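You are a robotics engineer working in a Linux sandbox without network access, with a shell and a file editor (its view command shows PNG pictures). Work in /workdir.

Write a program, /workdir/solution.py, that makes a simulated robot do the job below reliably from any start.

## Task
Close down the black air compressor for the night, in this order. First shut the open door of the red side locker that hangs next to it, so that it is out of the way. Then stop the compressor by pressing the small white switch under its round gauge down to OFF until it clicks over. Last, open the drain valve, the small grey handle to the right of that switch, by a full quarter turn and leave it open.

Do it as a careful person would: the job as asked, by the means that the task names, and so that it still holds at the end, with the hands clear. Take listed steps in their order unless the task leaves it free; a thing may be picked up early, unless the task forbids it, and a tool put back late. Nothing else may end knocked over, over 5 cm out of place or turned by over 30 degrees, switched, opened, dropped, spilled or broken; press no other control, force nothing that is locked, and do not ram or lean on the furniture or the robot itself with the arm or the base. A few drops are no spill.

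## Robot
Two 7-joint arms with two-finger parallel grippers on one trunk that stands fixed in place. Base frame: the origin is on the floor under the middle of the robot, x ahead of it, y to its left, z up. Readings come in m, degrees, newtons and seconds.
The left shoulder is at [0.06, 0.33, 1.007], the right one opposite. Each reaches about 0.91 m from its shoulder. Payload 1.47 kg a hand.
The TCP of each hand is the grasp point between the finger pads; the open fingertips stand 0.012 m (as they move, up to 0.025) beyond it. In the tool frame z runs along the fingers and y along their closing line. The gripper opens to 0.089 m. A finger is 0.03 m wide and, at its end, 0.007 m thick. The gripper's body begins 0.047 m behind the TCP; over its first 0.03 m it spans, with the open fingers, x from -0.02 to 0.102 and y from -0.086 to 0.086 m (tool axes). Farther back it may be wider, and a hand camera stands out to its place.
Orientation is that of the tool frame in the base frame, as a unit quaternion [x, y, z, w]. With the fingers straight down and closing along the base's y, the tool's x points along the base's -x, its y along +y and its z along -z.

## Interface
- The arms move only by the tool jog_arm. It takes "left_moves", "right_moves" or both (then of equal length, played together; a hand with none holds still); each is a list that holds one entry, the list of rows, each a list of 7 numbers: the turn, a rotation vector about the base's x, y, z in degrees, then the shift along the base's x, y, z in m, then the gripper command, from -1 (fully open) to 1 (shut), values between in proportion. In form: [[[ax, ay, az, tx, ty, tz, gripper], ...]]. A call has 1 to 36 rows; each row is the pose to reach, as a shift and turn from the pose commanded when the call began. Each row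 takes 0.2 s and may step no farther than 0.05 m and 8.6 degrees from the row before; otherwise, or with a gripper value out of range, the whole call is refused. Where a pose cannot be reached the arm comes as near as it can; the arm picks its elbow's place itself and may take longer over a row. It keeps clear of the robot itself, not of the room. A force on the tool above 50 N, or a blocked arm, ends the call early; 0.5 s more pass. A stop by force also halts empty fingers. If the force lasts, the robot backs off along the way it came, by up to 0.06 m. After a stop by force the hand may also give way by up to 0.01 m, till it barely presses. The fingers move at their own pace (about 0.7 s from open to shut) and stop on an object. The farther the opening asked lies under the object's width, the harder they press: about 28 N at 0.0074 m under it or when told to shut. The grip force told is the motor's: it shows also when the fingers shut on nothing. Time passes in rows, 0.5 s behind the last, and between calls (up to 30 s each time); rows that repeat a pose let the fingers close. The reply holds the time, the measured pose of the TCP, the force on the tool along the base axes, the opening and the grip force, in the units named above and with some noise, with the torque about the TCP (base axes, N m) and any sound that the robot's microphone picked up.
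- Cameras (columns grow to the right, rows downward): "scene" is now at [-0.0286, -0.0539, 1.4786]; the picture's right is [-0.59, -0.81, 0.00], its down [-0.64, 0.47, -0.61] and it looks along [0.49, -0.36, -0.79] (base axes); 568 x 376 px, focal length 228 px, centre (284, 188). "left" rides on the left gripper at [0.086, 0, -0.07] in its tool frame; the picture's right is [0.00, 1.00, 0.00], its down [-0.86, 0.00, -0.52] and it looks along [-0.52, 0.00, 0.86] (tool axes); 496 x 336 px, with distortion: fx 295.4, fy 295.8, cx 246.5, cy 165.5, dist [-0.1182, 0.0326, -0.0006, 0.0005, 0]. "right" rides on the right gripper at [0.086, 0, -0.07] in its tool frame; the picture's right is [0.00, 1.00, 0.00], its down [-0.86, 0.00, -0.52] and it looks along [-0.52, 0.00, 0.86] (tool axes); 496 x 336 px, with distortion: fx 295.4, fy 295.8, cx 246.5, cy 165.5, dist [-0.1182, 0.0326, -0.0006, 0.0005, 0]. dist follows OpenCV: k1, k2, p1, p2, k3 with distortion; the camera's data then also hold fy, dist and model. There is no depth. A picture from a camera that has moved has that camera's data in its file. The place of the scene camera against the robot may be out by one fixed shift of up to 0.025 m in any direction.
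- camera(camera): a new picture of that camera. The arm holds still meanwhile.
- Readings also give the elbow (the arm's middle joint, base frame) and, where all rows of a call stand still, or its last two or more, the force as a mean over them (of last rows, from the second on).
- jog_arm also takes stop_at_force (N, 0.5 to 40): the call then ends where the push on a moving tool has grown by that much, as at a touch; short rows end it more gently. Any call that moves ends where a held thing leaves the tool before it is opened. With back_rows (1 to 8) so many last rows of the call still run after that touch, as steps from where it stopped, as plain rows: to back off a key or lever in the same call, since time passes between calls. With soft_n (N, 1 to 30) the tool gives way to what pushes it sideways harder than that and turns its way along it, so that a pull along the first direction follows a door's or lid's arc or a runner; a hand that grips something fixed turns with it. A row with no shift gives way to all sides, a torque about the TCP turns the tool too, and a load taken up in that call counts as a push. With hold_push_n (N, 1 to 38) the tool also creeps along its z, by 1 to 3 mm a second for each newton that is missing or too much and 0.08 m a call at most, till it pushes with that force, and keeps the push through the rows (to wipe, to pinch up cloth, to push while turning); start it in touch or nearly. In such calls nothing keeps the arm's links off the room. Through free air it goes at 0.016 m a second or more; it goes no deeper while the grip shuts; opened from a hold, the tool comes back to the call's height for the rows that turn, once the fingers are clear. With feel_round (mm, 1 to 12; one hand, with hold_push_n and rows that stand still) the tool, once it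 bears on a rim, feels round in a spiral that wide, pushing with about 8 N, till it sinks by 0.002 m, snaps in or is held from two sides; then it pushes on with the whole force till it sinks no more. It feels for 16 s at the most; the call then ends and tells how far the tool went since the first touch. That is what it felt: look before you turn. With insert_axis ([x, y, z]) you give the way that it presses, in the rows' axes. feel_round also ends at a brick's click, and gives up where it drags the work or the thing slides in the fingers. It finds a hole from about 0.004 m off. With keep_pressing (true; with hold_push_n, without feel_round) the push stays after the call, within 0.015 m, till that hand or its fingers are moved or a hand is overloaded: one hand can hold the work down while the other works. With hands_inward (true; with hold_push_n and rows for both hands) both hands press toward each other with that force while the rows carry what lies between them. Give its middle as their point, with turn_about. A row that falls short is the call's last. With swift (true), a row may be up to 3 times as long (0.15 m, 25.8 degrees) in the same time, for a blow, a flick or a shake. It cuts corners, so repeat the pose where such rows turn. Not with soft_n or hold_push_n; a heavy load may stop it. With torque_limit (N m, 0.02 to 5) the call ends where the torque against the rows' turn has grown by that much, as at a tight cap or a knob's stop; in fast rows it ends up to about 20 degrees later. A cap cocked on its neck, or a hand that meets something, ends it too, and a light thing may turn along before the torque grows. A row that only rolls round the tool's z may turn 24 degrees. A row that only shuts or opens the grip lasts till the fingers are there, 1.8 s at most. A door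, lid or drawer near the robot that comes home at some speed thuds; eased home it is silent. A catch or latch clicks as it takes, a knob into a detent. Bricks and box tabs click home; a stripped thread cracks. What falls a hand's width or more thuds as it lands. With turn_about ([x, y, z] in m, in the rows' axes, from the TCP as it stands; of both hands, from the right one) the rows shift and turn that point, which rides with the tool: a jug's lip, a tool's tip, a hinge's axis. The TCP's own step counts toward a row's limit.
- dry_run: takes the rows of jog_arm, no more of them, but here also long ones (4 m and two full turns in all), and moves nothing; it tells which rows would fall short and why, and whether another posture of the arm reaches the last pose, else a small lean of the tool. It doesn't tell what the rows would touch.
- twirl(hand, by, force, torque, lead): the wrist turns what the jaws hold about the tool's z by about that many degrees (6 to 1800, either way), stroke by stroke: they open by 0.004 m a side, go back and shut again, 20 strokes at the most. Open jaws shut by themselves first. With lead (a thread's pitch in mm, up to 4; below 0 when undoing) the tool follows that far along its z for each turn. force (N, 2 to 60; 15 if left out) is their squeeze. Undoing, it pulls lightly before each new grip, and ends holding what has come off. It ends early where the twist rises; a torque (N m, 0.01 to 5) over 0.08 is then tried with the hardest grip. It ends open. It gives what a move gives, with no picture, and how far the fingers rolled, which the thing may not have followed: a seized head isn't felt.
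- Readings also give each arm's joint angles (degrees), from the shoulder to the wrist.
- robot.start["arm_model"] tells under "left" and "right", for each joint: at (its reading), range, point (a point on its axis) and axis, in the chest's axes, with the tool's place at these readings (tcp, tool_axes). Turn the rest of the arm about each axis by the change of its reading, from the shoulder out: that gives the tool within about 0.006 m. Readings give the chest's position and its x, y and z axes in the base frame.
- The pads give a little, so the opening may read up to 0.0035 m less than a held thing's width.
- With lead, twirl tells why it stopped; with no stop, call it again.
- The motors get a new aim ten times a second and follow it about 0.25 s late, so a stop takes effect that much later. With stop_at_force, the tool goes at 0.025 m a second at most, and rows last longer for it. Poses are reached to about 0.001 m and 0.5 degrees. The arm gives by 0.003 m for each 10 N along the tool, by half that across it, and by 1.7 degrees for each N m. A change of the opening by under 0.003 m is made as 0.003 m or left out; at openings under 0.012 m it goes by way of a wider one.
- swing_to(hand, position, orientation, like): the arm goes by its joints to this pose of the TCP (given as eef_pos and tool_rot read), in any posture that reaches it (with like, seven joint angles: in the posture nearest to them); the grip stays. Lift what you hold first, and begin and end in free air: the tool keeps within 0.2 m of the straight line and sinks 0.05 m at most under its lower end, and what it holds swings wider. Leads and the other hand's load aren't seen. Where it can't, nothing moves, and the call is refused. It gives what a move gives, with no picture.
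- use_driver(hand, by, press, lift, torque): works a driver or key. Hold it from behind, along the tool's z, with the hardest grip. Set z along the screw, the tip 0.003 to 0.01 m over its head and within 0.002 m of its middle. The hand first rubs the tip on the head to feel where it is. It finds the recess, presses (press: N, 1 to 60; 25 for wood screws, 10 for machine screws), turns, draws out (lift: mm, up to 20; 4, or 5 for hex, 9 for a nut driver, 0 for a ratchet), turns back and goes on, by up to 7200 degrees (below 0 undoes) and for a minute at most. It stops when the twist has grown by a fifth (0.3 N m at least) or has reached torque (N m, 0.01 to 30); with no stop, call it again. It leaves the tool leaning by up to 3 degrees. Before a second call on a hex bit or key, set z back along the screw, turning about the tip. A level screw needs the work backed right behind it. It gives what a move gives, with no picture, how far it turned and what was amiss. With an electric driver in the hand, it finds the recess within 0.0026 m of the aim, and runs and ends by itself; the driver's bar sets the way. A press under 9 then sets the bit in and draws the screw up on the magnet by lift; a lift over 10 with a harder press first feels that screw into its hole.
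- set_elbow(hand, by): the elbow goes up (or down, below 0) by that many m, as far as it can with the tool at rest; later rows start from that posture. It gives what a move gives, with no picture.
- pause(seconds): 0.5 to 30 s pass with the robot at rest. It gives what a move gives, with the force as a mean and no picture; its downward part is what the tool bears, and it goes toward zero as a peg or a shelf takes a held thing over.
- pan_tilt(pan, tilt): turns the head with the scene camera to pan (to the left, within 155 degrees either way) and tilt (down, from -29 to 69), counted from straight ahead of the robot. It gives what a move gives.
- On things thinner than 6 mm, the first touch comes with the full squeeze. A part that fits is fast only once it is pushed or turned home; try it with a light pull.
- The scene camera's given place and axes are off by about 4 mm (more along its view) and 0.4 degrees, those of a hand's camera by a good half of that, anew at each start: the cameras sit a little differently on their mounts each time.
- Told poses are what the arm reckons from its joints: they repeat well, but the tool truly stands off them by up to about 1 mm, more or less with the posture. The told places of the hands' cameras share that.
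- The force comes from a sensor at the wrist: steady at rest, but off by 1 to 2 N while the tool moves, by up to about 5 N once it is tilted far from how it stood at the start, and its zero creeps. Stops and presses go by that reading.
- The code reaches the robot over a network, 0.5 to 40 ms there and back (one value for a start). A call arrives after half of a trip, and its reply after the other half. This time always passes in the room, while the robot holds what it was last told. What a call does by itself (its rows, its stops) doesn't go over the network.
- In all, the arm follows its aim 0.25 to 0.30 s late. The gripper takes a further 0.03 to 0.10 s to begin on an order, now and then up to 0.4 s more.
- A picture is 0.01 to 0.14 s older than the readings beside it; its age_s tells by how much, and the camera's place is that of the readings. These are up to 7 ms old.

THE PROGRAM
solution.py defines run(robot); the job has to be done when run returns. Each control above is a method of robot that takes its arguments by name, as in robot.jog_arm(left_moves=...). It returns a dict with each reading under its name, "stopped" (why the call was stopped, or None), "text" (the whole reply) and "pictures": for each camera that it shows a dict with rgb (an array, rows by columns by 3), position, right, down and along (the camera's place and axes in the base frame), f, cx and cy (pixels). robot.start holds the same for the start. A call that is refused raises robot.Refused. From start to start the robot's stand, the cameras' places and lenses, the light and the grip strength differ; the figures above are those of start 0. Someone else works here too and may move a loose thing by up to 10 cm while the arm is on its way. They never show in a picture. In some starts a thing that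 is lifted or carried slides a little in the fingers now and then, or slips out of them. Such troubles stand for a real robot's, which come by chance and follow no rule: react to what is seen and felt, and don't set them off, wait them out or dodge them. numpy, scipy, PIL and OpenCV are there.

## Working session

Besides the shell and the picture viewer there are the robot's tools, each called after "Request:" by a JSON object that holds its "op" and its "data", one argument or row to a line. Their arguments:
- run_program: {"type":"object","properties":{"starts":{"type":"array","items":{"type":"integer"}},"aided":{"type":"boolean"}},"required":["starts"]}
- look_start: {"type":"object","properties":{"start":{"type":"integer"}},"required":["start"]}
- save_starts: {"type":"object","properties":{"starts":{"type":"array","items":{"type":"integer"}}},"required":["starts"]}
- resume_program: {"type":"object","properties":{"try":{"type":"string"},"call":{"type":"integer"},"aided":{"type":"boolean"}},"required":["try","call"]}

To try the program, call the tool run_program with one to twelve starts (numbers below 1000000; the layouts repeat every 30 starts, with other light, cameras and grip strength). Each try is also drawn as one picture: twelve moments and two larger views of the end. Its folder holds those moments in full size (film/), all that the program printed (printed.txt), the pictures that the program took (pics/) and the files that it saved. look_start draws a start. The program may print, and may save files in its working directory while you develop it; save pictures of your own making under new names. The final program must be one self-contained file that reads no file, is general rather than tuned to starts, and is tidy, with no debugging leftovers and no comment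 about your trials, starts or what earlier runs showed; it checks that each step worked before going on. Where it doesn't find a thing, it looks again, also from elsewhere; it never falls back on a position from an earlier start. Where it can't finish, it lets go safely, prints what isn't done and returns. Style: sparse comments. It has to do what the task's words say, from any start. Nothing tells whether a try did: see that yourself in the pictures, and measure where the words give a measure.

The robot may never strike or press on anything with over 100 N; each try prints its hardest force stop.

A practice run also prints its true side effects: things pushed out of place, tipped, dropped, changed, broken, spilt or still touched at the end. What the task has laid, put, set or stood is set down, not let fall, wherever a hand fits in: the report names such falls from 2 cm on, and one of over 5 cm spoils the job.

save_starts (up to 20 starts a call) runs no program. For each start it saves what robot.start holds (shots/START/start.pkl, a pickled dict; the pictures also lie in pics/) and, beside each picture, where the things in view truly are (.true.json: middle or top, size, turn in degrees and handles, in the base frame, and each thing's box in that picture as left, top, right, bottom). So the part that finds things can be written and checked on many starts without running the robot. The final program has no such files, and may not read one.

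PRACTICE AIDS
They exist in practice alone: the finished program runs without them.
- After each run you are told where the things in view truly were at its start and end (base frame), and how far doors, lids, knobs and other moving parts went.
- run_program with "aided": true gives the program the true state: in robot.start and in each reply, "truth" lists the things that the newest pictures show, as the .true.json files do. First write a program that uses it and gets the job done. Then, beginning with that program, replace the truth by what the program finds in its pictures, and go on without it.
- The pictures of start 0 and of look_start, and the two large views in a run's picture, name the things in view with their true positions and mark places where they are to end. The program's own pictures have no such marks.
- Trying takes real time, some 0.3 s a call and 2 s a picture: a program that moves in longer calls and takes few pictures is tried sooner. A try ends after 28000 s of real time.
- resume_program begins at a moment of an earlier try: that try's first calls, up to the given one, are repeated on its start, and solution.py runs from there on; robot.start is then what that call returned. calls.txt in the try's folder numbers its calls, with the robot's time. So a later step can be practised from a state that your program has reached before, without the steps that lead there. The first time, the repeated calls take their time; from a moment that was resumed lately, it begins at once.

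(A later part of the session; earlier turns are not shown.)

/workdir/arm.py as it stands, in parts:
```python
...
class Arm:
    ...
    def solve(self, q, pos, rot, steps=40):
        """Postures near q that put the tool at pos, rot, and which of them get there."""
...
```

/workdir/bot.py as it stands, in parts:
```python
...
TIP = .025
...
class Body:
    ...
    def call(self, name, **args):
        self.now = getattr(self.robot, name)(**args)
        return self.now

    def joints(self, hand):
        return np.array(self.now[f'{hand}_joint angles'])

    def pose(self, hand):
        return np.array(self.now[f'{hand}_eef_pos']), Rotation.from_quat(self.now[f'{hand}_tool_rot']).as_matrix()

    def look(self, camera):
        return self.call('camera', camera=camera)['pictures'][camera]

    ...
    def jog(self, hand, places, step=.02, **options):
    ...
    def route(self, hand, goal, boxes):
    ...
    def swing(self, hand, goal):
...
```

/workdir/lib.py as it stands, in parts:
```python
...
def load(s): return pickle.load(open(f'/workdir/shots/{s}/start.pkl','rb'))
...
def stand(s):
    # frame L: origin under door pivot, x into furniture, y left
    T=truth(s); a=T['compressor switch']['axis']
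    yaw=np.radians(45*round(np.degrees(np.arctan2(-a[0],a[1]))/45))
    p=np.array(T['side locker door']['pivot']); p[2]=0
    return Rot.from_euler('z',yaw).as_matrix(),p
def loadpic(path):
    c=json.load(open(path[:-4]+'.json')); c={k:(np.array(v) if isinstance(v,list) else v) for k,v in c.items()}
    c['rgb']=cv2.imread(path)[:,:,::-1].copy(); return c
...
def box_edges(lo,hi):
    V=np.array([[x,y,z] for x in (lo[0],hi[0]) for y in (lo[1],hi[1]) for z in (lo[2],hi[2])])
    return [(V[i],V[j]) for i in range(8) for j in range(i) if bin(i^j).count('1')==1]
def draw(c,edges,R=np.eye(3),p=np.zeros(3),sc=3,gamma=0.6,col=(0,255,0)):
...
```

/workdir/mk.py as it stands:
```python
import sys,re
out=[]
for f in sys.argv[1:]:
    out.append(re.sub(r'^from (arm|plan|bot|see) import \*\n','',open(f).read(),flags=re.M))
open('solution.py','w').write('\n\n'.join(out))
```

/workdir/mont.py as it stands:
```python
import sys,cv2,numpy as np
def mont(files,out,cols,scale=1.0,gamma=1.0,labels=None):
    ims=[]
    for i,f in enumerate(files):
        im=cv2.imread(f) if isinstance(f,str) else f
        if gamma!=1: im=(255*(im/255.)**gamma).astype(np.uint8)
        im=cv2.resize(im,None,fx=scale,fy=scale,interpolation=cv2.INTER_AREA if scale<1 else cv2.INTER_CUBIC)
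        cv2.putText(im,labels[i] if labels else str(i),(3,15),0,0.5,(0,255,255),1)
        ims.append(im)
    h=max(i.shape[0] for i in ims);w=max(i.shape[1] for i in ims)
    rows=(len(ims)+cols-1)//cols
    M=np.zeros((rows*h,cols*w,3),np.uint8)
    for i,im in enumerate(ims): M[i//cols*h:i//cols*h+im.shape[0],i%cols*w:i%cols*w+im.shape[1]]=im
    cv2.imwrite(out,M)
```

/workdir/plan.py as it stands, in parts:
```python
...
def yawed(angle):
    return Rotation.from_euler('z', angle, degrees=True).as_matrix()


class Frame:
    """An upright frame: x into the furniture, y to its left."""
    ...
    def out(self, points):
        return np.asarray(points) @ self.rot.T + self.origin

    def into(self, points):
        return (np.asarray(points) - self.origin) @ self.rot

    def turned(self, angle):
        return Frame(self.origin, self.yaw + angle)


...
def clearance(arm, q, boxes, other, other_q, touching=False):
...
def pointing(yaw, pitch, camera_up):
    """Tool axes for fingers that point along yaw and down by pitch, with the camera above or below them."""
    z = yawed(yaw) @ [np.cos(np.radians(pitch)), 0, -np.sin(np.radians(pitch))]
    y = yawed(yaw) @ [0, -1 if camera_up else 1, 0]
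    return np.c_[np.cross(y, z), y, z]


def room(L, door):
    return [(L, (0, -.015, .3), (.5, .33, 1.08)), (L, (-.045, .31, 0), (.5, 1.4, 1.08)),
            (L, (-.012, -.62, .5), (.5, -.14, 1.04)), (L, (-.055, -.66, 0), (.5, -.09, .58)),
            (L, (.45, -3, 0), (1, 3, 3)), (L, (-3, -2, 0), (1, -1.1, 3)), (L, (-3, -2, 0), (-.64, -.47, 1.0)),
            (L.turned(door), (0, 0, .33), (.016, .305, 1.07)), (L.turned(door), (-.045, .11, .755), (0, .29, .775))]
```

Request:
{"op": "run_program", "data": {
  "starts": [1],
  "aided": true
}}

```text
start 1: the program crashed; ended at 6 s after 5 calls; force stops 0; side effects: none; picture: runs/005_start1/film.png
truly, at the start (base frame, m): side locker door middle [0.623, 0.121, 0.7], turned to 40.0 degrees (shut 0.0, open 100.0); compressor switch middle [0.688, -0.205, 0.653], turned to 25.0 degrees (shut -25.0, open 25.0); drain valve middle [0.683, -0.285, 0.65], turned to -0.0 degrees (shut 0.0, open 90.0); pressure needle middle [0.697, -0.21, 0.787], turned to -106.8 degrees (shut -135.0, open 135.0)
truly, at the end (base frame, m): side locker door middle [0.623, 0.121, 0.7], turned to 40.0 degrees (shut 0.0, open 100.0); compressor switch middle [0.688, -0.205, 0.653], turned to 25.0 degrees (shut -25.0, open 25.0); drain valve middle [0.683, -0.285, 0.65], turned to -0.0 degrees (shut 0.0, open 90.0)
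truly, parts that move: side locker door turns from 0 (shut) to 100 (open) degrees: 40 at the start, 40 to 40 on the way, 40 at the end; compressor switch turns from -25 (shut) to 25 (open) degrees: 25 at the start, 25 to 25 on the way, 25 at the end; drain valve turns from 0 (shut) to 90 (open) degrees: -0 at the start, -0 to -0 on the way, -0 at the end; pressure needle turns from -135 (shut) to 135 (open) degrees: -106.8 at the start, -106.8 to -87.9 on the way, -87.9 at the end
best [ 54.  -6.  -8. 145. -95.  60. -44.] 0.04165519292923265 36.205066655476855
route [array([  61.60582993,   -9.15187652,  -10.85949219,  119.09173047,
        -49.70282013,   81.45783717, -102.08491102]), array([ 53.90601225,  -5.54386964,  -8.35758807, 144.79493334,
       -95.25428609,  59.7913627 , -43.8003739 ])]
swing left [  62.   -9.  -11.  119.  -50.   81. -102.] [ 0.5  0.2 -0.3 -0.1 -0.2  0.  -0. ] None 4.0
swing left [ 54.  -6.  -8. 145. -95.  60. -44.] [ 2.6  0.2 -2.2 -0.3  0.1  0.6  0. ] None 5.9
Traceback (most recent call last):
  File "solution.py", line 251, in run
    go(b,h,best(b,h,rot,way),room(L,40));b.look(h);b.look('scene');brief(b,h,'pre',L)
                                                                   ~~~~~^^^^^^^^^^^^^
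  File "solution.py", line 227, in brief
    n=b.now;p,r=b.pose(h)
                ~~~~~~^^^
  File "solution.py", line 172, in pose
    return np.array(self.now[f'{hand}_eef_pos']), Rotation.from_quat(self.now[f'{hand}_tool_rot']).as_matrix()
                    ~~~~~~~~^^^^^^^^^^^^^^^^^^^
KeyError: 'left_eef_pos'
```

```bash
cd /workdir; sed -i "s/return self.call('camera', camera=camera)\['pictures'\]\[camera\]/return self.robot.camera(camera=camera)['pictures'][camera]/" bot.py; python3 mk.py arm.py plan.py bot.py x1.py
```

```text
(no output)
```

Request:
{"op": "run_program", "data": {
  "starts": [1],
  "aided": true
}}

```text
start 1: the program ran to its end; ended at 48 s after 47 calls; force stops 0; side effects: none; picture: runs/006_start1/film.png
truly, at the start (base frame, m): side locker door middle [0.623, 0.121, 0.7], turned to 40.0 degrees (shut 0.0, open 100.0); compressor switch middle [0.688, -0.205, 0.653], turned to 25.0 degrees (shut -25.0, open 25.0); drain valve middle [0.683, -0.285, 0.65], turned to -0.0 degrees (shut 0.0, open 90.0); pressure needle middle [0.697, -0.21, 0.787], turned to -106.8 degrees (shut -135.0, open 135.0)
truly, at the end (base frame, m): side locker door middle [0.724, 0.152, 0.7], turned to -0.0 degrees (shut 0.0, open 100.0); compressor switch middle [0.688, -0.205, 0.653], turned to 25.0 degrees (shut -25.0, open 25.0); drain valve middle [0.683, -0.285, 0.65], turned to -0.0 degrees (shut 0.0, open 90.0)
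truly, parts that move: side locker door turns from 0 (shut) to 100 (open) degrees: 40 at the start, -0 to 40 on the way, -0 at the end; compressor switch turns from -25 (shut) to 25 (open) degrees: 25 at the start, 25 to 25 on the way, 25 at the end; drain valve turns from 0 (shut) to 90 (open) degrees: -0 at the start, -0 to -0 on the way, -0 at the end; pressure needle turns from -135 (shut) to 135 (open) degrees: -106.8 at the start, -106.8 to 17 on the way, 17 at the end
.0, 0.0], 'pivot': [0.704, -0.205, 0.645], 'now': 25.0, 'shut_open': [-25.0, 25.0]}, {'name': 'drain valve', 'centre': [0.683, -0.285, 0.65], 'handles': [[0.675, -0.285, 0.63]], 'moves': 'turns', 'axis': [-1.0, 0.0, 0.0], 'pivot': [0.69, -0.285, 0.66], 'now': -0.0, 'shut_open': [0.0, 90.0]}]
best [  55.   70.  -26.  135.   27.  -69. -145.] 0.057441545091704994 15.613535506598552
route [array([  55.43692695,   69.75537169,  -25.92109622,  135.08475216,
         26.71938081,  -69.09509204, -144.58405573])]
swing right [  68.   22.  -35.  116.    4.   16. -144.] [ 0.7  0.2 -0.7 -0.   1.1  0.1 -1.1] None 27.6
swing right [  55.   70.  -26.  135.   27.  -69. -145.] [ 1.8  0.7 -1.5  0.1  0.2  1.   2. ] None 30.0
pre t 30.0 tip [-0.1398 -0.2001  0.6896] F [ 1.3 -0.3 -3.3] q [57.2, 70.5, -27.4, 135.2, 26.9, -68.1, -142.6] None [] []
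look t 30.8 tip [-0.12   -0.2003  0.6905] F [ 1.5 -0.1 -3.2] q [56.1, 70.8, -28.9, 132.4, 25.1, -65.9, -142.9] None [] []
look t 32.3 tip [-0.1203 -0.2908  0.6902] F [ 1.3  0.  -2.9] q [45.2, 75.5, -34.5, 134.6, 12.3, -76.6, -137.1] None [] []
look t 33.7 tip [-0.07   -0.329   0.6892] F [ 1.  -0.3 -3.4] q [38.0, 77.9, -39.2, 125.3, 4.5, -73.2, -135.3] None [] []
look t 35.3 tip [-0.0705 -0.2398  0.6904] F [ 1.2 -0.3 -3.2] q [49.0, 73.9, -34.4, 125.8, 15.5, -64.6, -139.5] None [] []
look t 36.7 tip [-0.0699 -0.1595  0.6901] F [ 1.4 -0.5 -3.4] q [59.2, 73.0, -32.5, 121.7, 26.6, -54.9, -143.5] None [] []
look t 37.9 tip [-0.0698 -0.1605  0.7402] F [ 1.1 -0.4 -3.3] q [60.4, 63.7, -34.8, 128.1, 23.2, -53.5, -145.6] None [] []
look t 39.2 tip [-0.0699 -0.2402  0.7399] F [ 1.1 -0.1 -3.1] q [49.8, 64.3, -36.6, 132.1, 11.4, -63.1, -141.9] None [] []
look t 40.8 tip [-0.0697 -0.3294  0.7399] F [ 1.2 -0.5 -3.2] q [38.1, 67.8, -41.3, 131.8, -0.9, -72.0, -137.9] None [] []
look t 42.4 tip [-0.0501 -0.2402  0.7109] F [ 1.1 -0.1 -3.1] q [47.2, 70.2, -35.2, 124.8, 12.6, -61.9, -141.5] None [] []
touch t 46.7 tip [-0.0178 -0.2412  0.71  ] F [ 1.2 -0.1 -3.5] q [44.9, 71.7, -36.3, 118.4, 10.8, -57.8, -141.1] stopped in row 19 (right hand): the force on the tool changed by as much as was asked; the commanded pose now lies on the row's line, as far along as the tool got [] ["stopped in row 19 (right hand): the force on the tool changed by as much as was asked; the commanded pose now lies on the row's line, as far along as the tool got"]
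off t 47.9 tip [-0.0595 -0.2392  0.7106] F [ 1.4 -0.3 -3.1] q [48.5, 70.3, -35.5, 126.5, 13.3, -62.8, -140.6] None [] []
```

```bash
cd /workdir; head -24 runs/006_start1/printed.txt | cut -c1-330; python3 -c "
from mont import *
import glob
f=sorted(glob.glob('runs/006_start1/pics/*.png'))[3:]
mont(f,'/tmp/m0.png',4,0.85,0.7,[x[-13:] for x in f])"
```

```text
best [ 54.  -6.  -8. 145. -95.  60. -44.] 0.04165519292923265 36.205066655476855
route [array([  61.60582993,   -9.15187652,  -10.85949219,  119.15189692,
        -49.70282013,   81.45783717, -102.14507747]), array([ 53.90601225,  -5.54386964,  -8.35758807, 144.79493334,
       -95.25428609,  59.7913627 , -43.8003739 ])]
swing left [  62.   -9.  -11.  119.  -50.   81. -102.] [-0.1  0.4  0.1 -0.5  0.2  0.3 -0.1] None 4.0
swing left [ 54.  -6.  -8. 145. -95.  60. -44.] [ 2.   0.  -1.9 -0.2  0.2  0.1 -0.3] None 5.9
pre t 5.9 tip [-0.1998  0.1452  0.9501] F [-0.4  0.2 -0.6] q [55.9, -5.5, -10.3, 144.6, -95.1, 59.9, -44.1] None [] []
door 42 t 8.2 tip [-0.1653  0.1745  0.95  ] F [-0.4  0.  -0.3] q [51.6, -4.3, -14.3, 143.1, -101.6, 54.5, -43.7] None [] []
door 40 t 9.2 tip [-0.1592  0.1804  0.9498] F [-0.2  0.1 -0.6] q [50.8, -4.0, -15.0, 142.8, -102.9, 53.5, -43.5] None [] []
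door 38 t 10.0 tip [-0.1522  0.1854  0.9496] F [-0.3  0.3 -0.4] q [50.0, -3.4, -15.7, 142.1, -104.0, 52.5, -43.3] None [] []
door 35 t 11.1 tip [-0.1428  0.1934  0.95  ] F [-0.3  0.  -0.5] q [48.9, -2.7, -16.7, 141.3, -105.7, 51.0, -43.0] None [] []
door 30 t 12.5 tip [-0.1252  0.2045  0.9507] F [-0.4  0.  -0.5] q [47.1, -1.2, -18.2, 139.4, -108.2, 48.4, -42.6] None [] []
door 20 t 14.7 tip [-0.0876  0.2233  0.9493] F [-0.2  0.2 -0.3] q [43.7, 3.8, -20.7, 133.8, -112.3, 43.2, -41.3] None [] []
door 10 t 17.0 tip [-0.0479  0.2359  0.95  ] F [-0.2  0.1 -0.5] q [40.6, 9.7, -22.2, 126.6, -114.4, 38.3, -40.7] None [] []
door 6 t 18.2 tip [-0.0313  0.2375  0.9501] F [-0.3  0.1 -0.7] q [39.4, 12.3, -22.5, 123.2, -114.4, 36.5, -40.8] None [] []
door 4 t 19.1 tip [-0.023   0.2393  0.9503] F [-0.2  0.1 -0.5] q [38.8, 13.7, -22.6, 121.5, -114.5, 35.5, -40.8] None [] []
door 2 t 20.0 tip [-0.0145  0.2393  0.9493] F [-0.2  0.2 -0.4] q [38.2, 15.1, -22.7, 119.7, -114.4, 34.7, -40.9] None [('heard', 'click')] ['heard: click']
door 1 t 20.8 tip [-0.01    0.2399  0.9499] F [-0.2  0.2 -0.4] q [37.8, 15.8, -22.7, 118.8, -114.2, 34.2, -41.1] None [] []
door 0 t 21.6 tip [-0.0058  0.2405  0.9499] F [-0.5 -0.1 -0.7] q [37.5, 16.5, -22.7, 117.9, -114.1, 33.8, -41.2] None [] []
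door -1 t 22.7 tip [-0.0058  0.2402  0.9502] F [-0.9 -0.1 -0.3] q [37.5, 16.4, -22.7, 117.9, -114.2, 33.8, -41.2] stopped in row 1 (left hand): the force on the tool changed by as much as was asked; the commanded pose now lies on the row's line, as far along as the tool got [] ["stopped in row 1 (left hand): the force on the too
back t 25.1 tip [-0.1781  0.248   0.9411] F [-0.2  0.3 -0.6] q [42.9, -12.6, -16.0, 152.6, -112.9, 50.2, -40.5] None [] []
[{'name': 'side locker door', 'centre': [0.724, 0.152, 0.7], 'handles': [[0.682, 0.202, 0.765]], 'moves': 'turns', 'axis': [0.0, 0.0, 1.0], 'pivot': [0.716, -0.002, 0.334], 'now': -0.0, 'shut_open': [0.0, 100.0]}, {'name': 'compressor switch', 'centre': [0.688, -0.205, 0.653], 'handles': [[0.679, -0.205, 0.656]], 'moves': 'turns
best [  55.   70.  -26.  135.   27.  -69. -145.] 0.057441545091704994 15.613535506598552
route [array([  55.43692695,   69.75537169,  -25.92109622,  135.08475216,
```

View /tmp/m0.png

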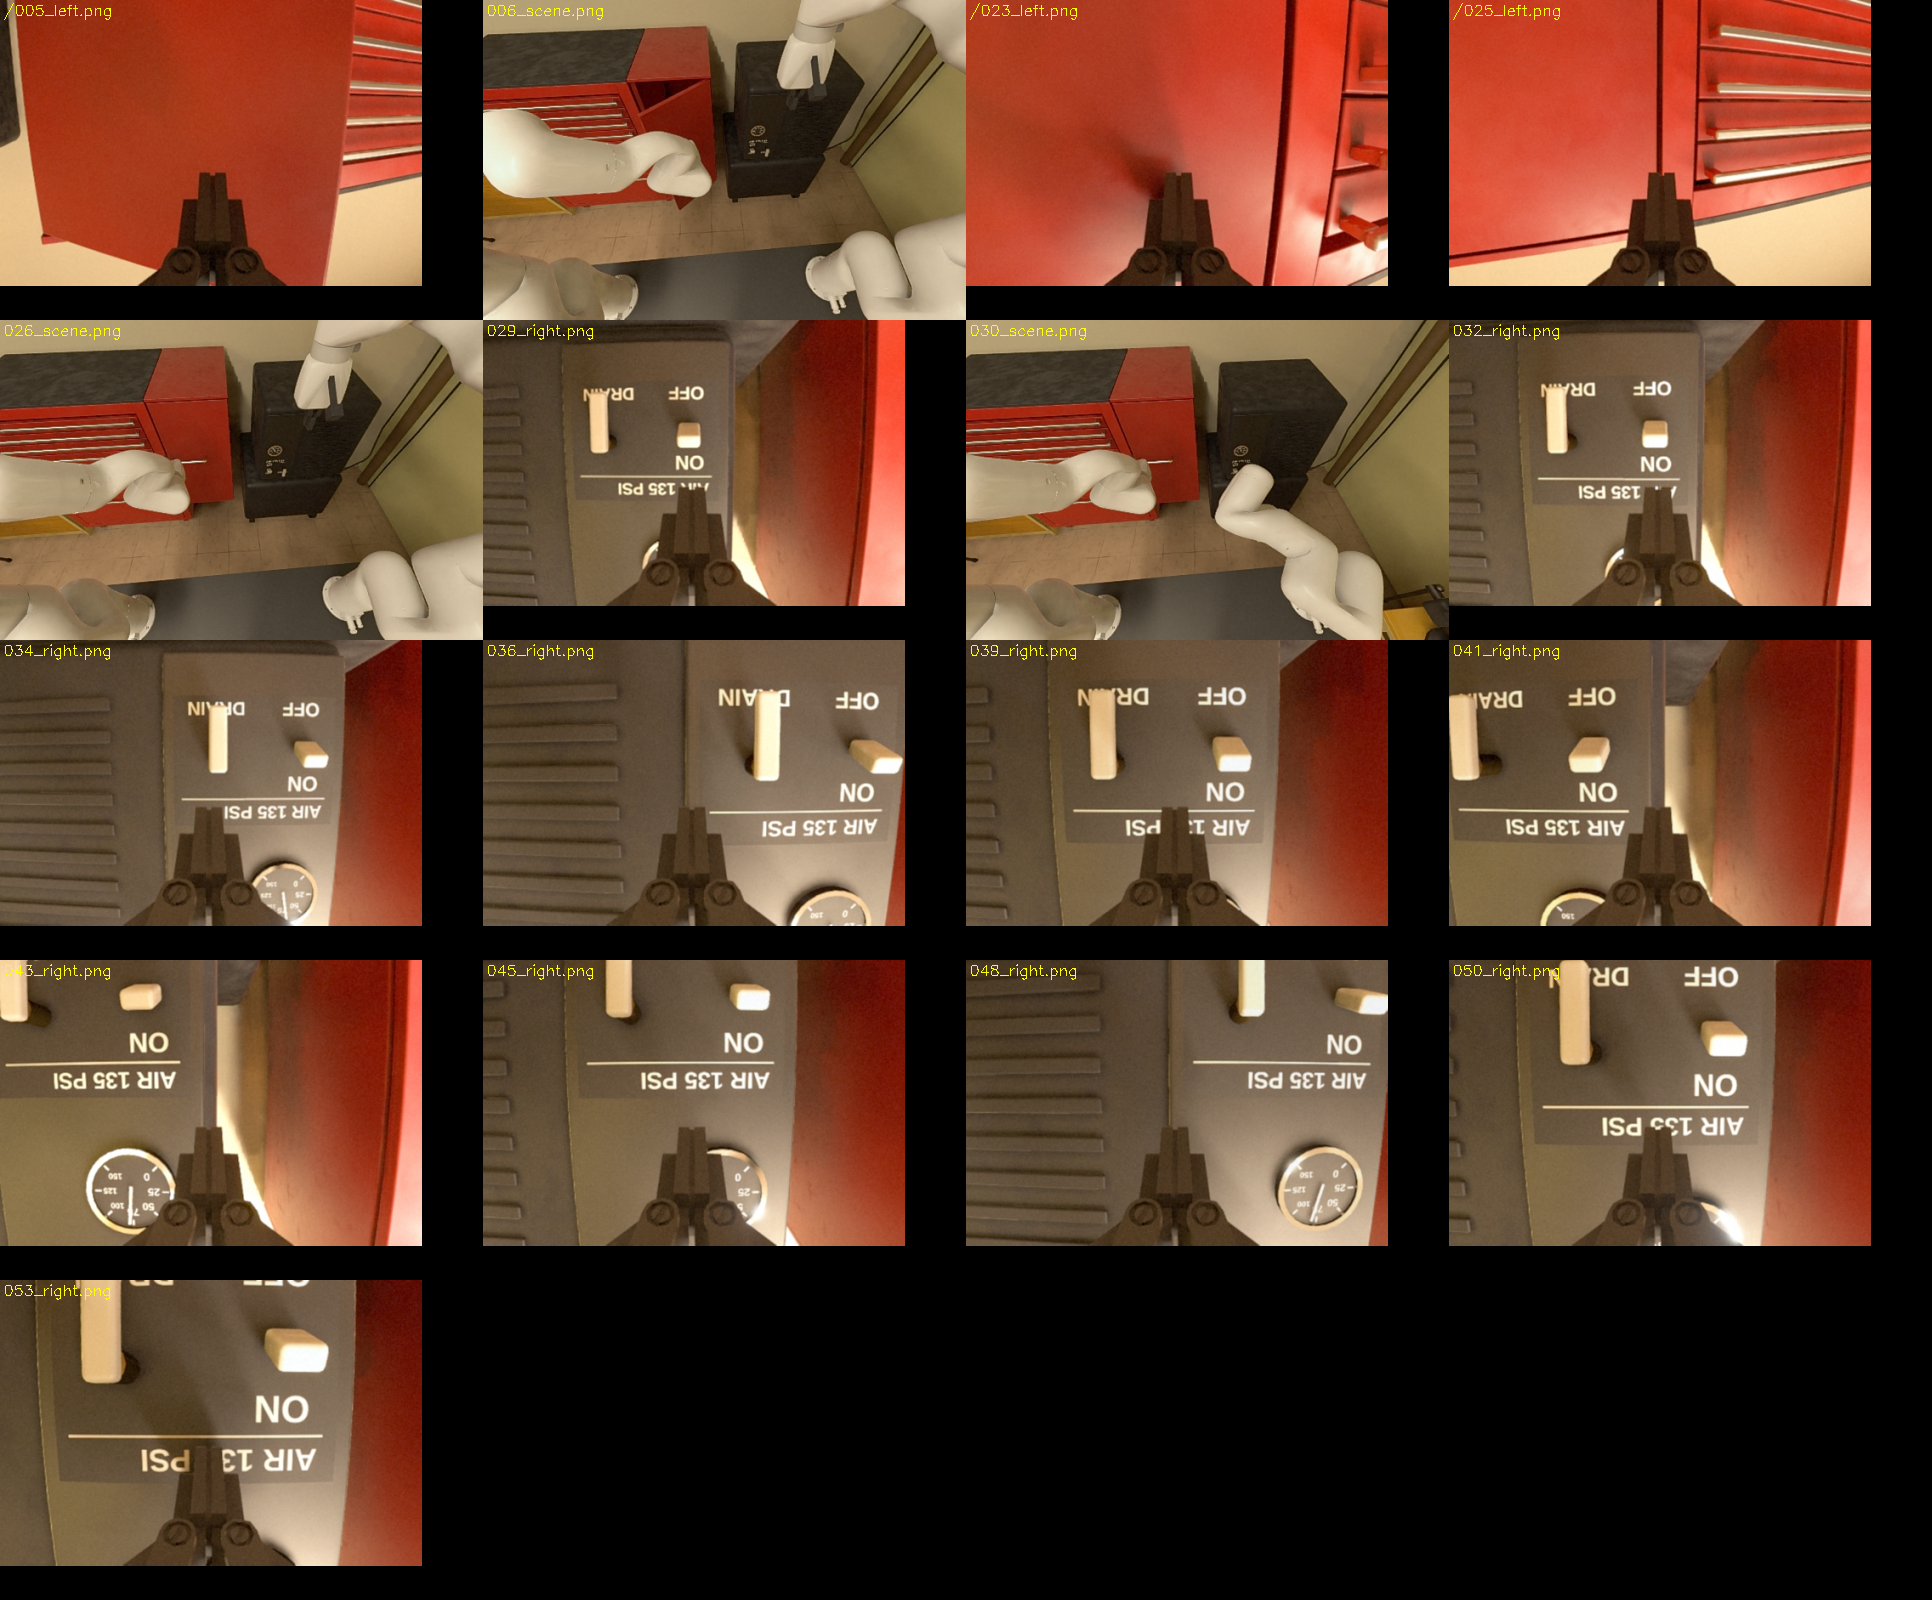

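```bash
cd /workdir; cat > t5.py <<'E'
from lib import *
from mont import mont
def circ(c,r,n=32):
    t=np.linspace(0,2*np.pi,n+1);P=np.c_[np.zeros(n+1),r*np.cos(t),r*np.sin(t)]+c
    return list(zip(P[:-1],P[1:]))
def pm(sw=25,va=0):
    E=[]
    R=Rot.from_euler('y',sw,degrees=True).as_matrix()
    E+=[(R@a+[-.012,-.203,.645],R@b+[-.012,-.203,.645]) for a,b in box_edges([-.034,-.008,-.006],[0,.008,.006])]
    R=Rot.from_euler('x',-va,degrees=True).as_matrix()
    E+=[(R@a+[-.026,-.283,.66],R@b+[-.026,-.283,.66]) for a,b in box_edges([-.02,-.006,-.04],[-.01,.006,.008])]
    E+=circ([-.022,-.218,.79],.036)+circ([-.022,-.218,.79],.031)
    E+=[(np.array([-.013,-.18,.692]),np.array([-.013,-.305,.692]))]
    E+=box_edges([-.055,-.66,.1],[0.4,-.09,.57])
    return E
if __name__=='__main__':
    ims=[draw(loadpic(f'runs/006_start1/pics/{n}_right.png'),pm(),*stand(1),sc=2) for n in ('034','036','041','043','053')]
    ims+=[draw(load(4)['pictures']['right'],pm(),*stand(4),sc=2)]
    mont(ims,'/tmp/m0.png',2,.97)
E
python3 t5.py
```

```text
(no output)
```

View /tmp/m0.png

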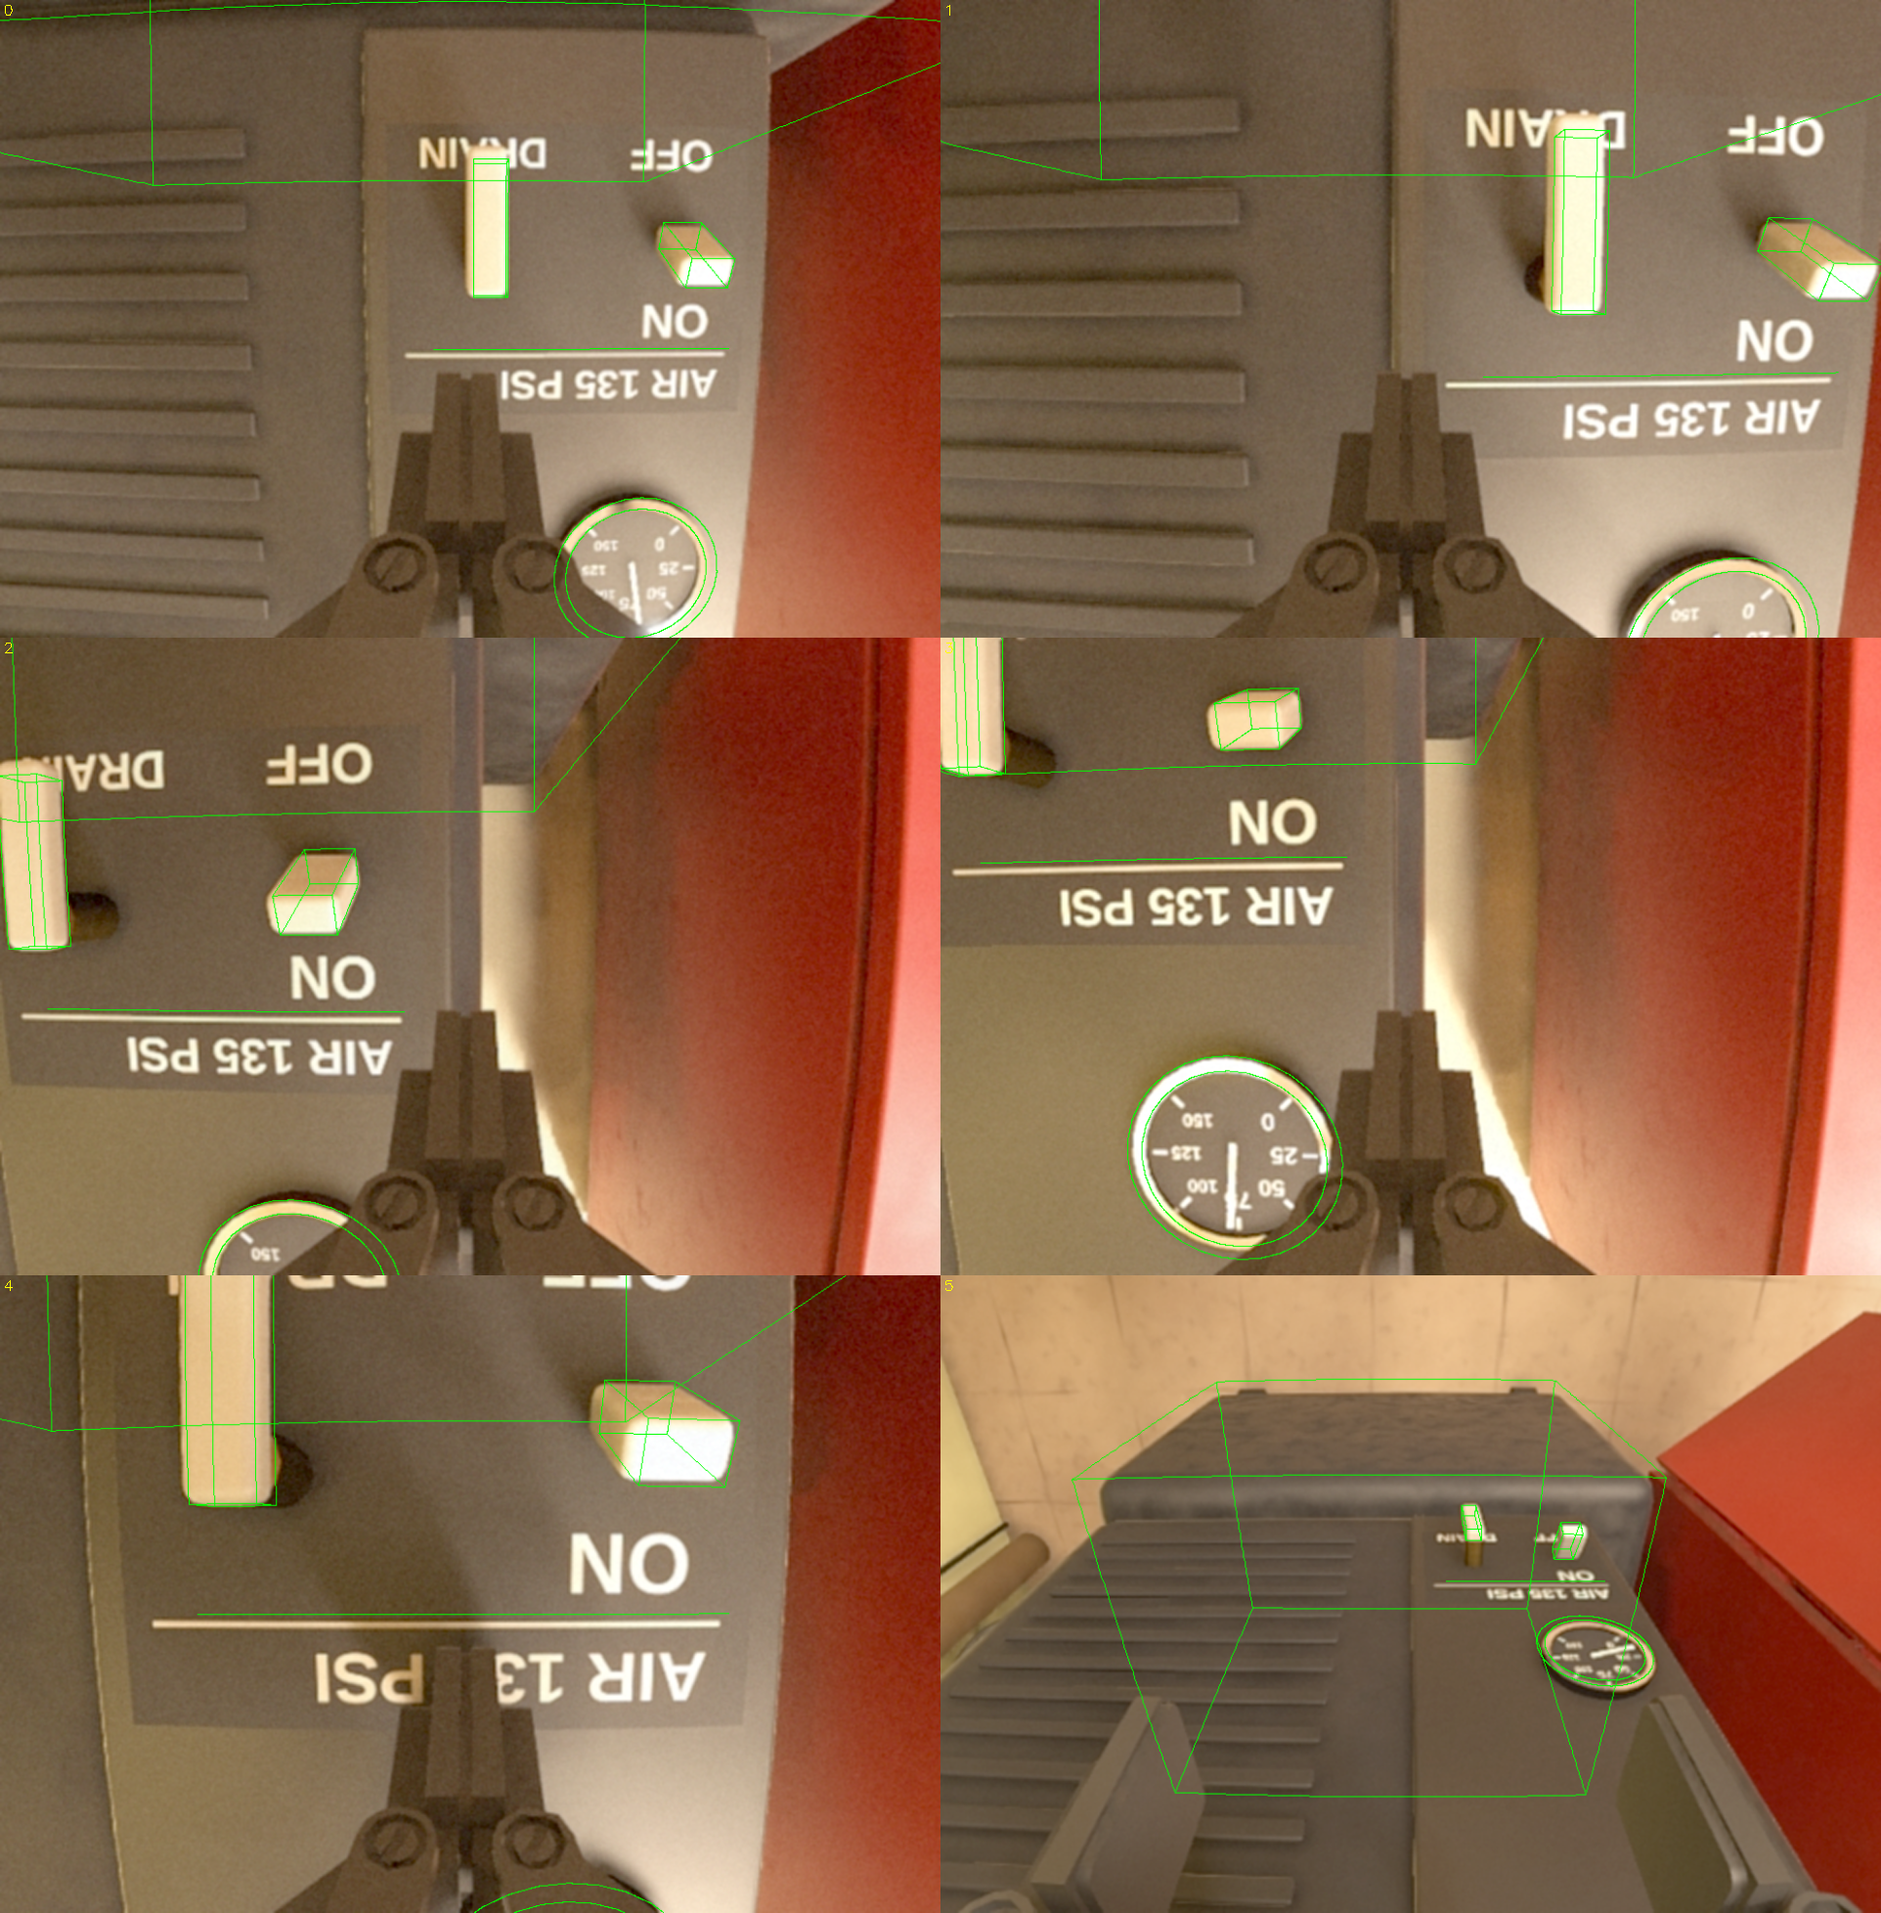

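```bash
cd /workdir; cat > t6.py <<'E'
from lib import load,stand
from plan import *
import time,itertools
rng=np.random.default_rng(0)
PARK=np.array([-70,-20,0,80,0,80,0.])
for s in (0,):
    d=load(s);R,p=stand(s);L=Frame(p,np.degrees(np.arctan2(R[1,0],R[0,0])))
    A={h:Arm(h,d) for h in ('left','right')}
    res=[]
    for h in A:
        a=A[h];o=A['right' if h=='left' else 'left']
        for y,pt,u in itertools.product((-55,-40,-25,0,25,40,55),(10,25,40,50,60),(0,90,180,270)):
            rot=pointing(L.yaw+y,pt,0)@yawed(u)
            z=L.rot.T@rot[:,2]
            way=[(L.out(P)-rot@[0,0,.025],room(L,0)) for P in ((-.09,-.2,.68),(-.09,-.29,.68),(-.03,-.203,.68),(-.03,-.203,.63),(-.035,-.26,.62),(-.035,-.31,.64))]
            n=24 if h=='right' else 8
            q=rng.uniform([-90,-40,-60,30,-150,-60,-170],[90,80,60,150,150,120,170],(n,7))
            ok=np.ones(n,bool);gap=np.ones(n);lim=np.full(n,99.);q0=None
            for i,(P,bx) in enumerate(way):
                q,k=a.solve(q,P,rot,40 if i==0 else 6);ok&=k
                if q0 is None:q0=q
                gap=np.minimum(gap,clearance(a,q,bx,o,PARK,True));lim=np.minimum(lim,np.minimum(q-a.limits[:,0],a.limits[:,1]-q).min(1))
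            sc=np.where(ok,np.minimum(gap,.04)*1000+np.minimum(lim,25)-0.03*np.abs(q0[:,[2,4]]).sum(1),-99);b=sc.argmax()
            if ok[b]:res.append((round(sc[b],1),h,y,pt,u,round(gap[b],3),round(lim[b]),q0[b].round().astype(int).tolist()))
    res.sort(reverse=True)
    for r in res[:45]:print('  ',*r)
    print([r for r in res if r[1]=='left'][:5])
E
python3 t6.py
```

```text
   58.7 right -40 25 270 0.037 26 [2, 37, -3, 148, -98, 64, -84]
   57.4 right 40 25 90 0.037 28 [-120, 47, 36, 153, 108, 42, 68]
   52.8 right -40 25 0 0.031 26 [11, 37, -11, 148, -96, 59, 6]
   52.3 right -40 10 0 0.03 33 [14, 51, -6, 140, -87, 75, 11]
   52.1 right 40 25 0 0.031 27 [-98, 39, 19, 154, 111, 57, -16]
   49.2 right 25 40 0 0.035 19 [-61, 22, 6, 162, 148, 52, -5]
   48.3 right -55 25 270 0.026 29 [55, 58, -48, 145, -42, 28, -113]
   47.5 right 55 25 90 0.026 36 [-113, 69, 15, 134, -103, -44, -110]
   47.5 right 25 40 90 0.032 21 [-112, 35, 44, 159, 150, 38, 59]
   47.5 right -40 10 270 0.025 33 [10, 51, -2, 140, -88, 78, -79]
   47.4 right -40 40 270 0.026 25 [12, 27, -24, 152, -104, 39, -90]
   46.9 right -25 40 270 0.032 19 [-17, 23, 0, 158, -128, 51, -89]
   46.9 right -25 40 0 0.034 17 [-50, 26, 29, 160, -130, 61, -7]
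   46.7 right 40 40 90 0.026 25 [-90, 26, 26, 156, 124, 40, 82]
   44.8 right 40 10 90 0.023 34 [-93, 52, 6, 147, 100, 78, 70]
   44.8 right 40 10 0 0.023 34 [-87, 52, 1, 147, 102, 82, -19]
   44.7 right 0 60 0 0.029 22 [46, 44, -59, 155, 148, 28, 80]
   44.6 right 25 50 0 0.027 22 [-59, 18, 11, 158, 152, 34, -1]
   44.6 right -40 40 0 0.024 25 [7, 26, -19, 152, -104, 41, -1]
   43.6 right 40 40 0 0.024 24 [-77, 24, 14, 157, 124, 45, -4]
   42.5 right -25 50 0 0.027 21 [-83, 28, 50, 159, -130, 53, -24]
   40.3 right 55 40 90 0.018 36 [-79, 51, -5, 145, -80, -55, -110]
   39.5 right -55 40 270 0.018 32 [13, 53, -6, 132, 107, -44, 94]
   39.2 right 25 50 90 0.022 22 [-24, 18, -20, 159, 149, 39, 101]
   38.9 right -25 40 90 0.025 18 [-27, 23, 8, 159, -128, 53, 89]
   38.6 right -55 25 180 0.016 25 [74, 78, -49, 147, 17, 21, 113]
   38.6 right -55 25 0 0.016 25 [74, 78, -49, 147, 19, 22, -68]
   38.0 right -55 10 270 0.015 41 [4, 52, 1, 131, -76, 80, -87]
   37.9 right -25 50 270 0.022 21 [-66, 22, 35, 158, -130, 46, -107]
   37.8 right 25 60 0 0.018 28 [-22, 17, -16, 153, 145, 22, 20]
   37.8 right -55 10 180 0.019 22 [16, 81, -4, 109, 113, -73, 7]
   37.7 right 40 50 90 0.017 25 [-48, 18, -3, 156, 127, 37, 98]
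   37.6 right 55 10 90 0.015 42 [-94, 51, 7, 139, 84, 73, 80]
   37.5 right -40 50 270 0.017 25 [-43, 21, 20, 153, -110, 43, -104]
   37.3 right -25 60 0 0.018 25 [-94, 28, 54, 156, -124, 40, -37]
   36.5 right -40 50 0 0.015 26 [-16, 20, -6, 152, -109, 35, -10]
   35.9 right 40 50 0 0.015 25 [-43, 18, -8, 156, 127, 38, 10]
   34.5 right 55 25 0 0.012 34 [-75, 37, -1, 147, 96, 66, -4]
   34.3 right 25 40 270 0.02 20 [-83, 25, 23, 161, 148, 47, -103]
   34.0 right 55 25 180 0.012 35 [-110, 68, 13, 135, -100, -47, -21]
   33.6 right -40 10 90 0.011 33 [14, 51, -5, 140, -87, 75, 101]
   32.0 right -55 10 0 0.009 41 [6, 52, 0, 131, -75, 79, 3]
   31.6 right 55 10 0 0.009 42 [-85, 51, 0, 139, 87, 79, -10]
   31.6 right -40 10 180 0.032 2 [12, 51, -4, 140, -88, 76, -169]
   30.8 right 55 50 90 0.009 28 [-107, 44, 23, 153, -73, -25, -119]
[]
```

```bash
cd /workdir; cat > x2.py <<'E'
from bot import *
FINGERS = np.array([(x, y * (.006 if z > .009 else .0125), z) for x in np.linspace(-.0155, .0155, 9)
                    for y in np.linspace(-1, 1, 5) for z in np.linspace(-.02, TIP, 31)])
def brief(b,h,tag,L):
    n=b.now;p,r=b.pose(h)
    print(tag,'t',n['time'],'tip',L.into(p+r[:,2]*TIP).round(4),'F',(np.array(n[h+'_force'])@L.rot).round(1),'q',np.round(n[h+'_joint angles']),bool(n['stopped']),n.get('heard'),[t['now'] for t in n['truth'] if t['name'] in ('compressor switch','drain valve')])
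def best(b,h,rot,way,n=60):
    a=b.arms[h]
    q=b.rng.uniform([-120,-40,-60,30,-150,-60,-170],[90,80,60,150,150,120,170],(n,7))
    ok=np.ones(n,bool);gap=np.ones(n);lim=np.full(n,99.);q0=None
    for i,(P,bx) in enumerate(way):
        q,k=a.solve(q,P,rot,40 if i==0 else 6);ok&=k
        if q0 is None:q0=q
        gap=np.minimum(gap,b.clearance(h,q,bx,True));lim=np.minimum(lim,np.minimum(q-a.limits[:,0],a.limits[:,1]-q).min(1))
    sc=np.where(ok,np.minimum(gap,.04)*1000+np.minimum(lim,35)-0.03*np.abs(q0-b.joints(h)).sum(1),-99);k=sc.argmax()
    print('best',q0[k].round(),gap[k],lim[k])
    return q0[k]
def go(b,h,q,bx):
    r=b.route(h,q,bx); print('route',r)
    for k in r:b.swing(h,k)
def run(robot):
    b=Body(robot)
    T={t['name']:t for t in robot.start['truth']}
    a=T['compressor switch']['axis'];L=Frame(T['side locker door']['pivot'][:2]+[0],45*round(np.degrees(np.arctan2(-a[0],a[1]))/45))
    rows=[[0,0,0,0,0,z,1] for z in (0,.03,.06,.09,.12)]
    b.call('jog_arm',left_moves=[rows],right_moves=[rows])
    h='left';rot=pointing(L.yaw+20,35 if L.yaw>10 else 20,0);z=1.02 if L.yaw>10 else .95
    way=[(L.turned(an).out([-off,.24,z])-rot@[0,0,TIP],room(L,an)) for an,off in ((40,.05),(40,0.01),(20,0.01),(0,0.01),(0,.08))]
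    go(b,h,best(b,h,rot,way),room(L,40));brief(b,h,'pre',L)
    r=b.jog(h,[L.turned(an).out([-.006,.24,z])-rot@[0,0,TIP] for an in range(42,-6,-2)],stop_at_force=6);brief(b,h,f'door',L)
    b.jog(h,[L.out([-.15,.24,z])]);brief(b,h,'back',L)
    PARK=np.array([-70,-20,0,80,0,80,0.])
    go(b,h,PARK,room(L,0));b.look('scene')
    if L.yaw>10: go(b,'right',PARK,room(L,0));b.look('scene')
    h='right' if L.yaw<10 else 'left';rot=pointing(L.yaw+(-40 if L.yaw<-10 else 0),25,0)
    way=[(L.out(P)-rot@[0,0,TIP],room(L,0)) for P in ((-.1,-.2,.69),(-.1,-.29,.69),(-.03,-.203,.68),(-.03,-.203,.63),(-.03,-.26,.63),(-.03,-.31,.64))]
    go(b,h,best(b,h,rot,way),room(L,0));b.look(h);b.look('scene');brief(b,h,'pre',L)
    for P in [(-.1,-.29,.69),(-.09,-.24,.72)]:
        b.jog(h,[L.out(P)-rot@[0,0,TIP]]);b.look(h);brief(b,h,'look',L)
    S=Frame(L.out([-.012,-.203,.645]),L.yaw)
    low=rot@[.0155,0,TIP]
    b.jog(h,[S.out([-.05,0,.03])-low,S.out([-.022,0,.03])-low]);brief(b,h,'above',L);b.look(h)
    for z in np.arange(.02,-.009,-.002):
        r=b.jog(h,[S.out([-.022,0,z])-low],stop_at_force=15);brief(b,h,f'press {z:.3f}',L)
        if r['stopped']:break
    b.jog(h,[S.out([-.022,0,.02])-low,S.out([-.06,0,.03])-low]);brief(b,h,'off',L)
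    for P in [(-.1,-.2,.69),(-.1,-.29,.69)]:
        b.jog(h,[L.out(P)-rot@[0,0,TIP]]);b.look(h);brief(b,h,'look',L)
    V=Frame(L.out([-.012,-.283,.66]),L.yaw)
    cloud=FINGERS@rot.T@V.rot
    x=-.016-cloud[:,0].max()
    cut=cloud[np.abs(cloud[:,0]+x+.029)<.0055][:,1:]
    corner=cut[(cut@[-1,1]).argmax()]
    def at(an,off=0,back=0):
        s,c=np.sin(np.radians(an)),np.cos(np.radians(an))
        along,push=np.array([-s,-c]),np.array([-c,s])
        yz=(.03-corner@along)*along-(.006+off+(cut@push).max())*push
        return V.out([x-back,*yz])
    b.jog(h,[at(0,.008,.04),at(0,.008)]);brief(b,h,'beside',L);b.look(h)
    for an in list(range(0,86,5))+[88,90,92,94,96,98,100]:
        r=b.jog(h,[at(an)],stop_at_force=15);brief(b,h,f'turn {an}',L)
        if r['stopped']:break
    b.look(h)
    b.jog(h,[at(90,.008),at(90,.008,.04)]);brief(b,h,'off',L)
    for P in [(-.1,-.29,.69),(-.1,-.2,.69)]:
        b.jog(h,[L.out(P)-rot@[0,0,TIP]]);b.look(h);brief(b,h,'look',L)
E
python3 mk.py arm.py plan.py bot.py x2.py
```

```text
(no output)
```

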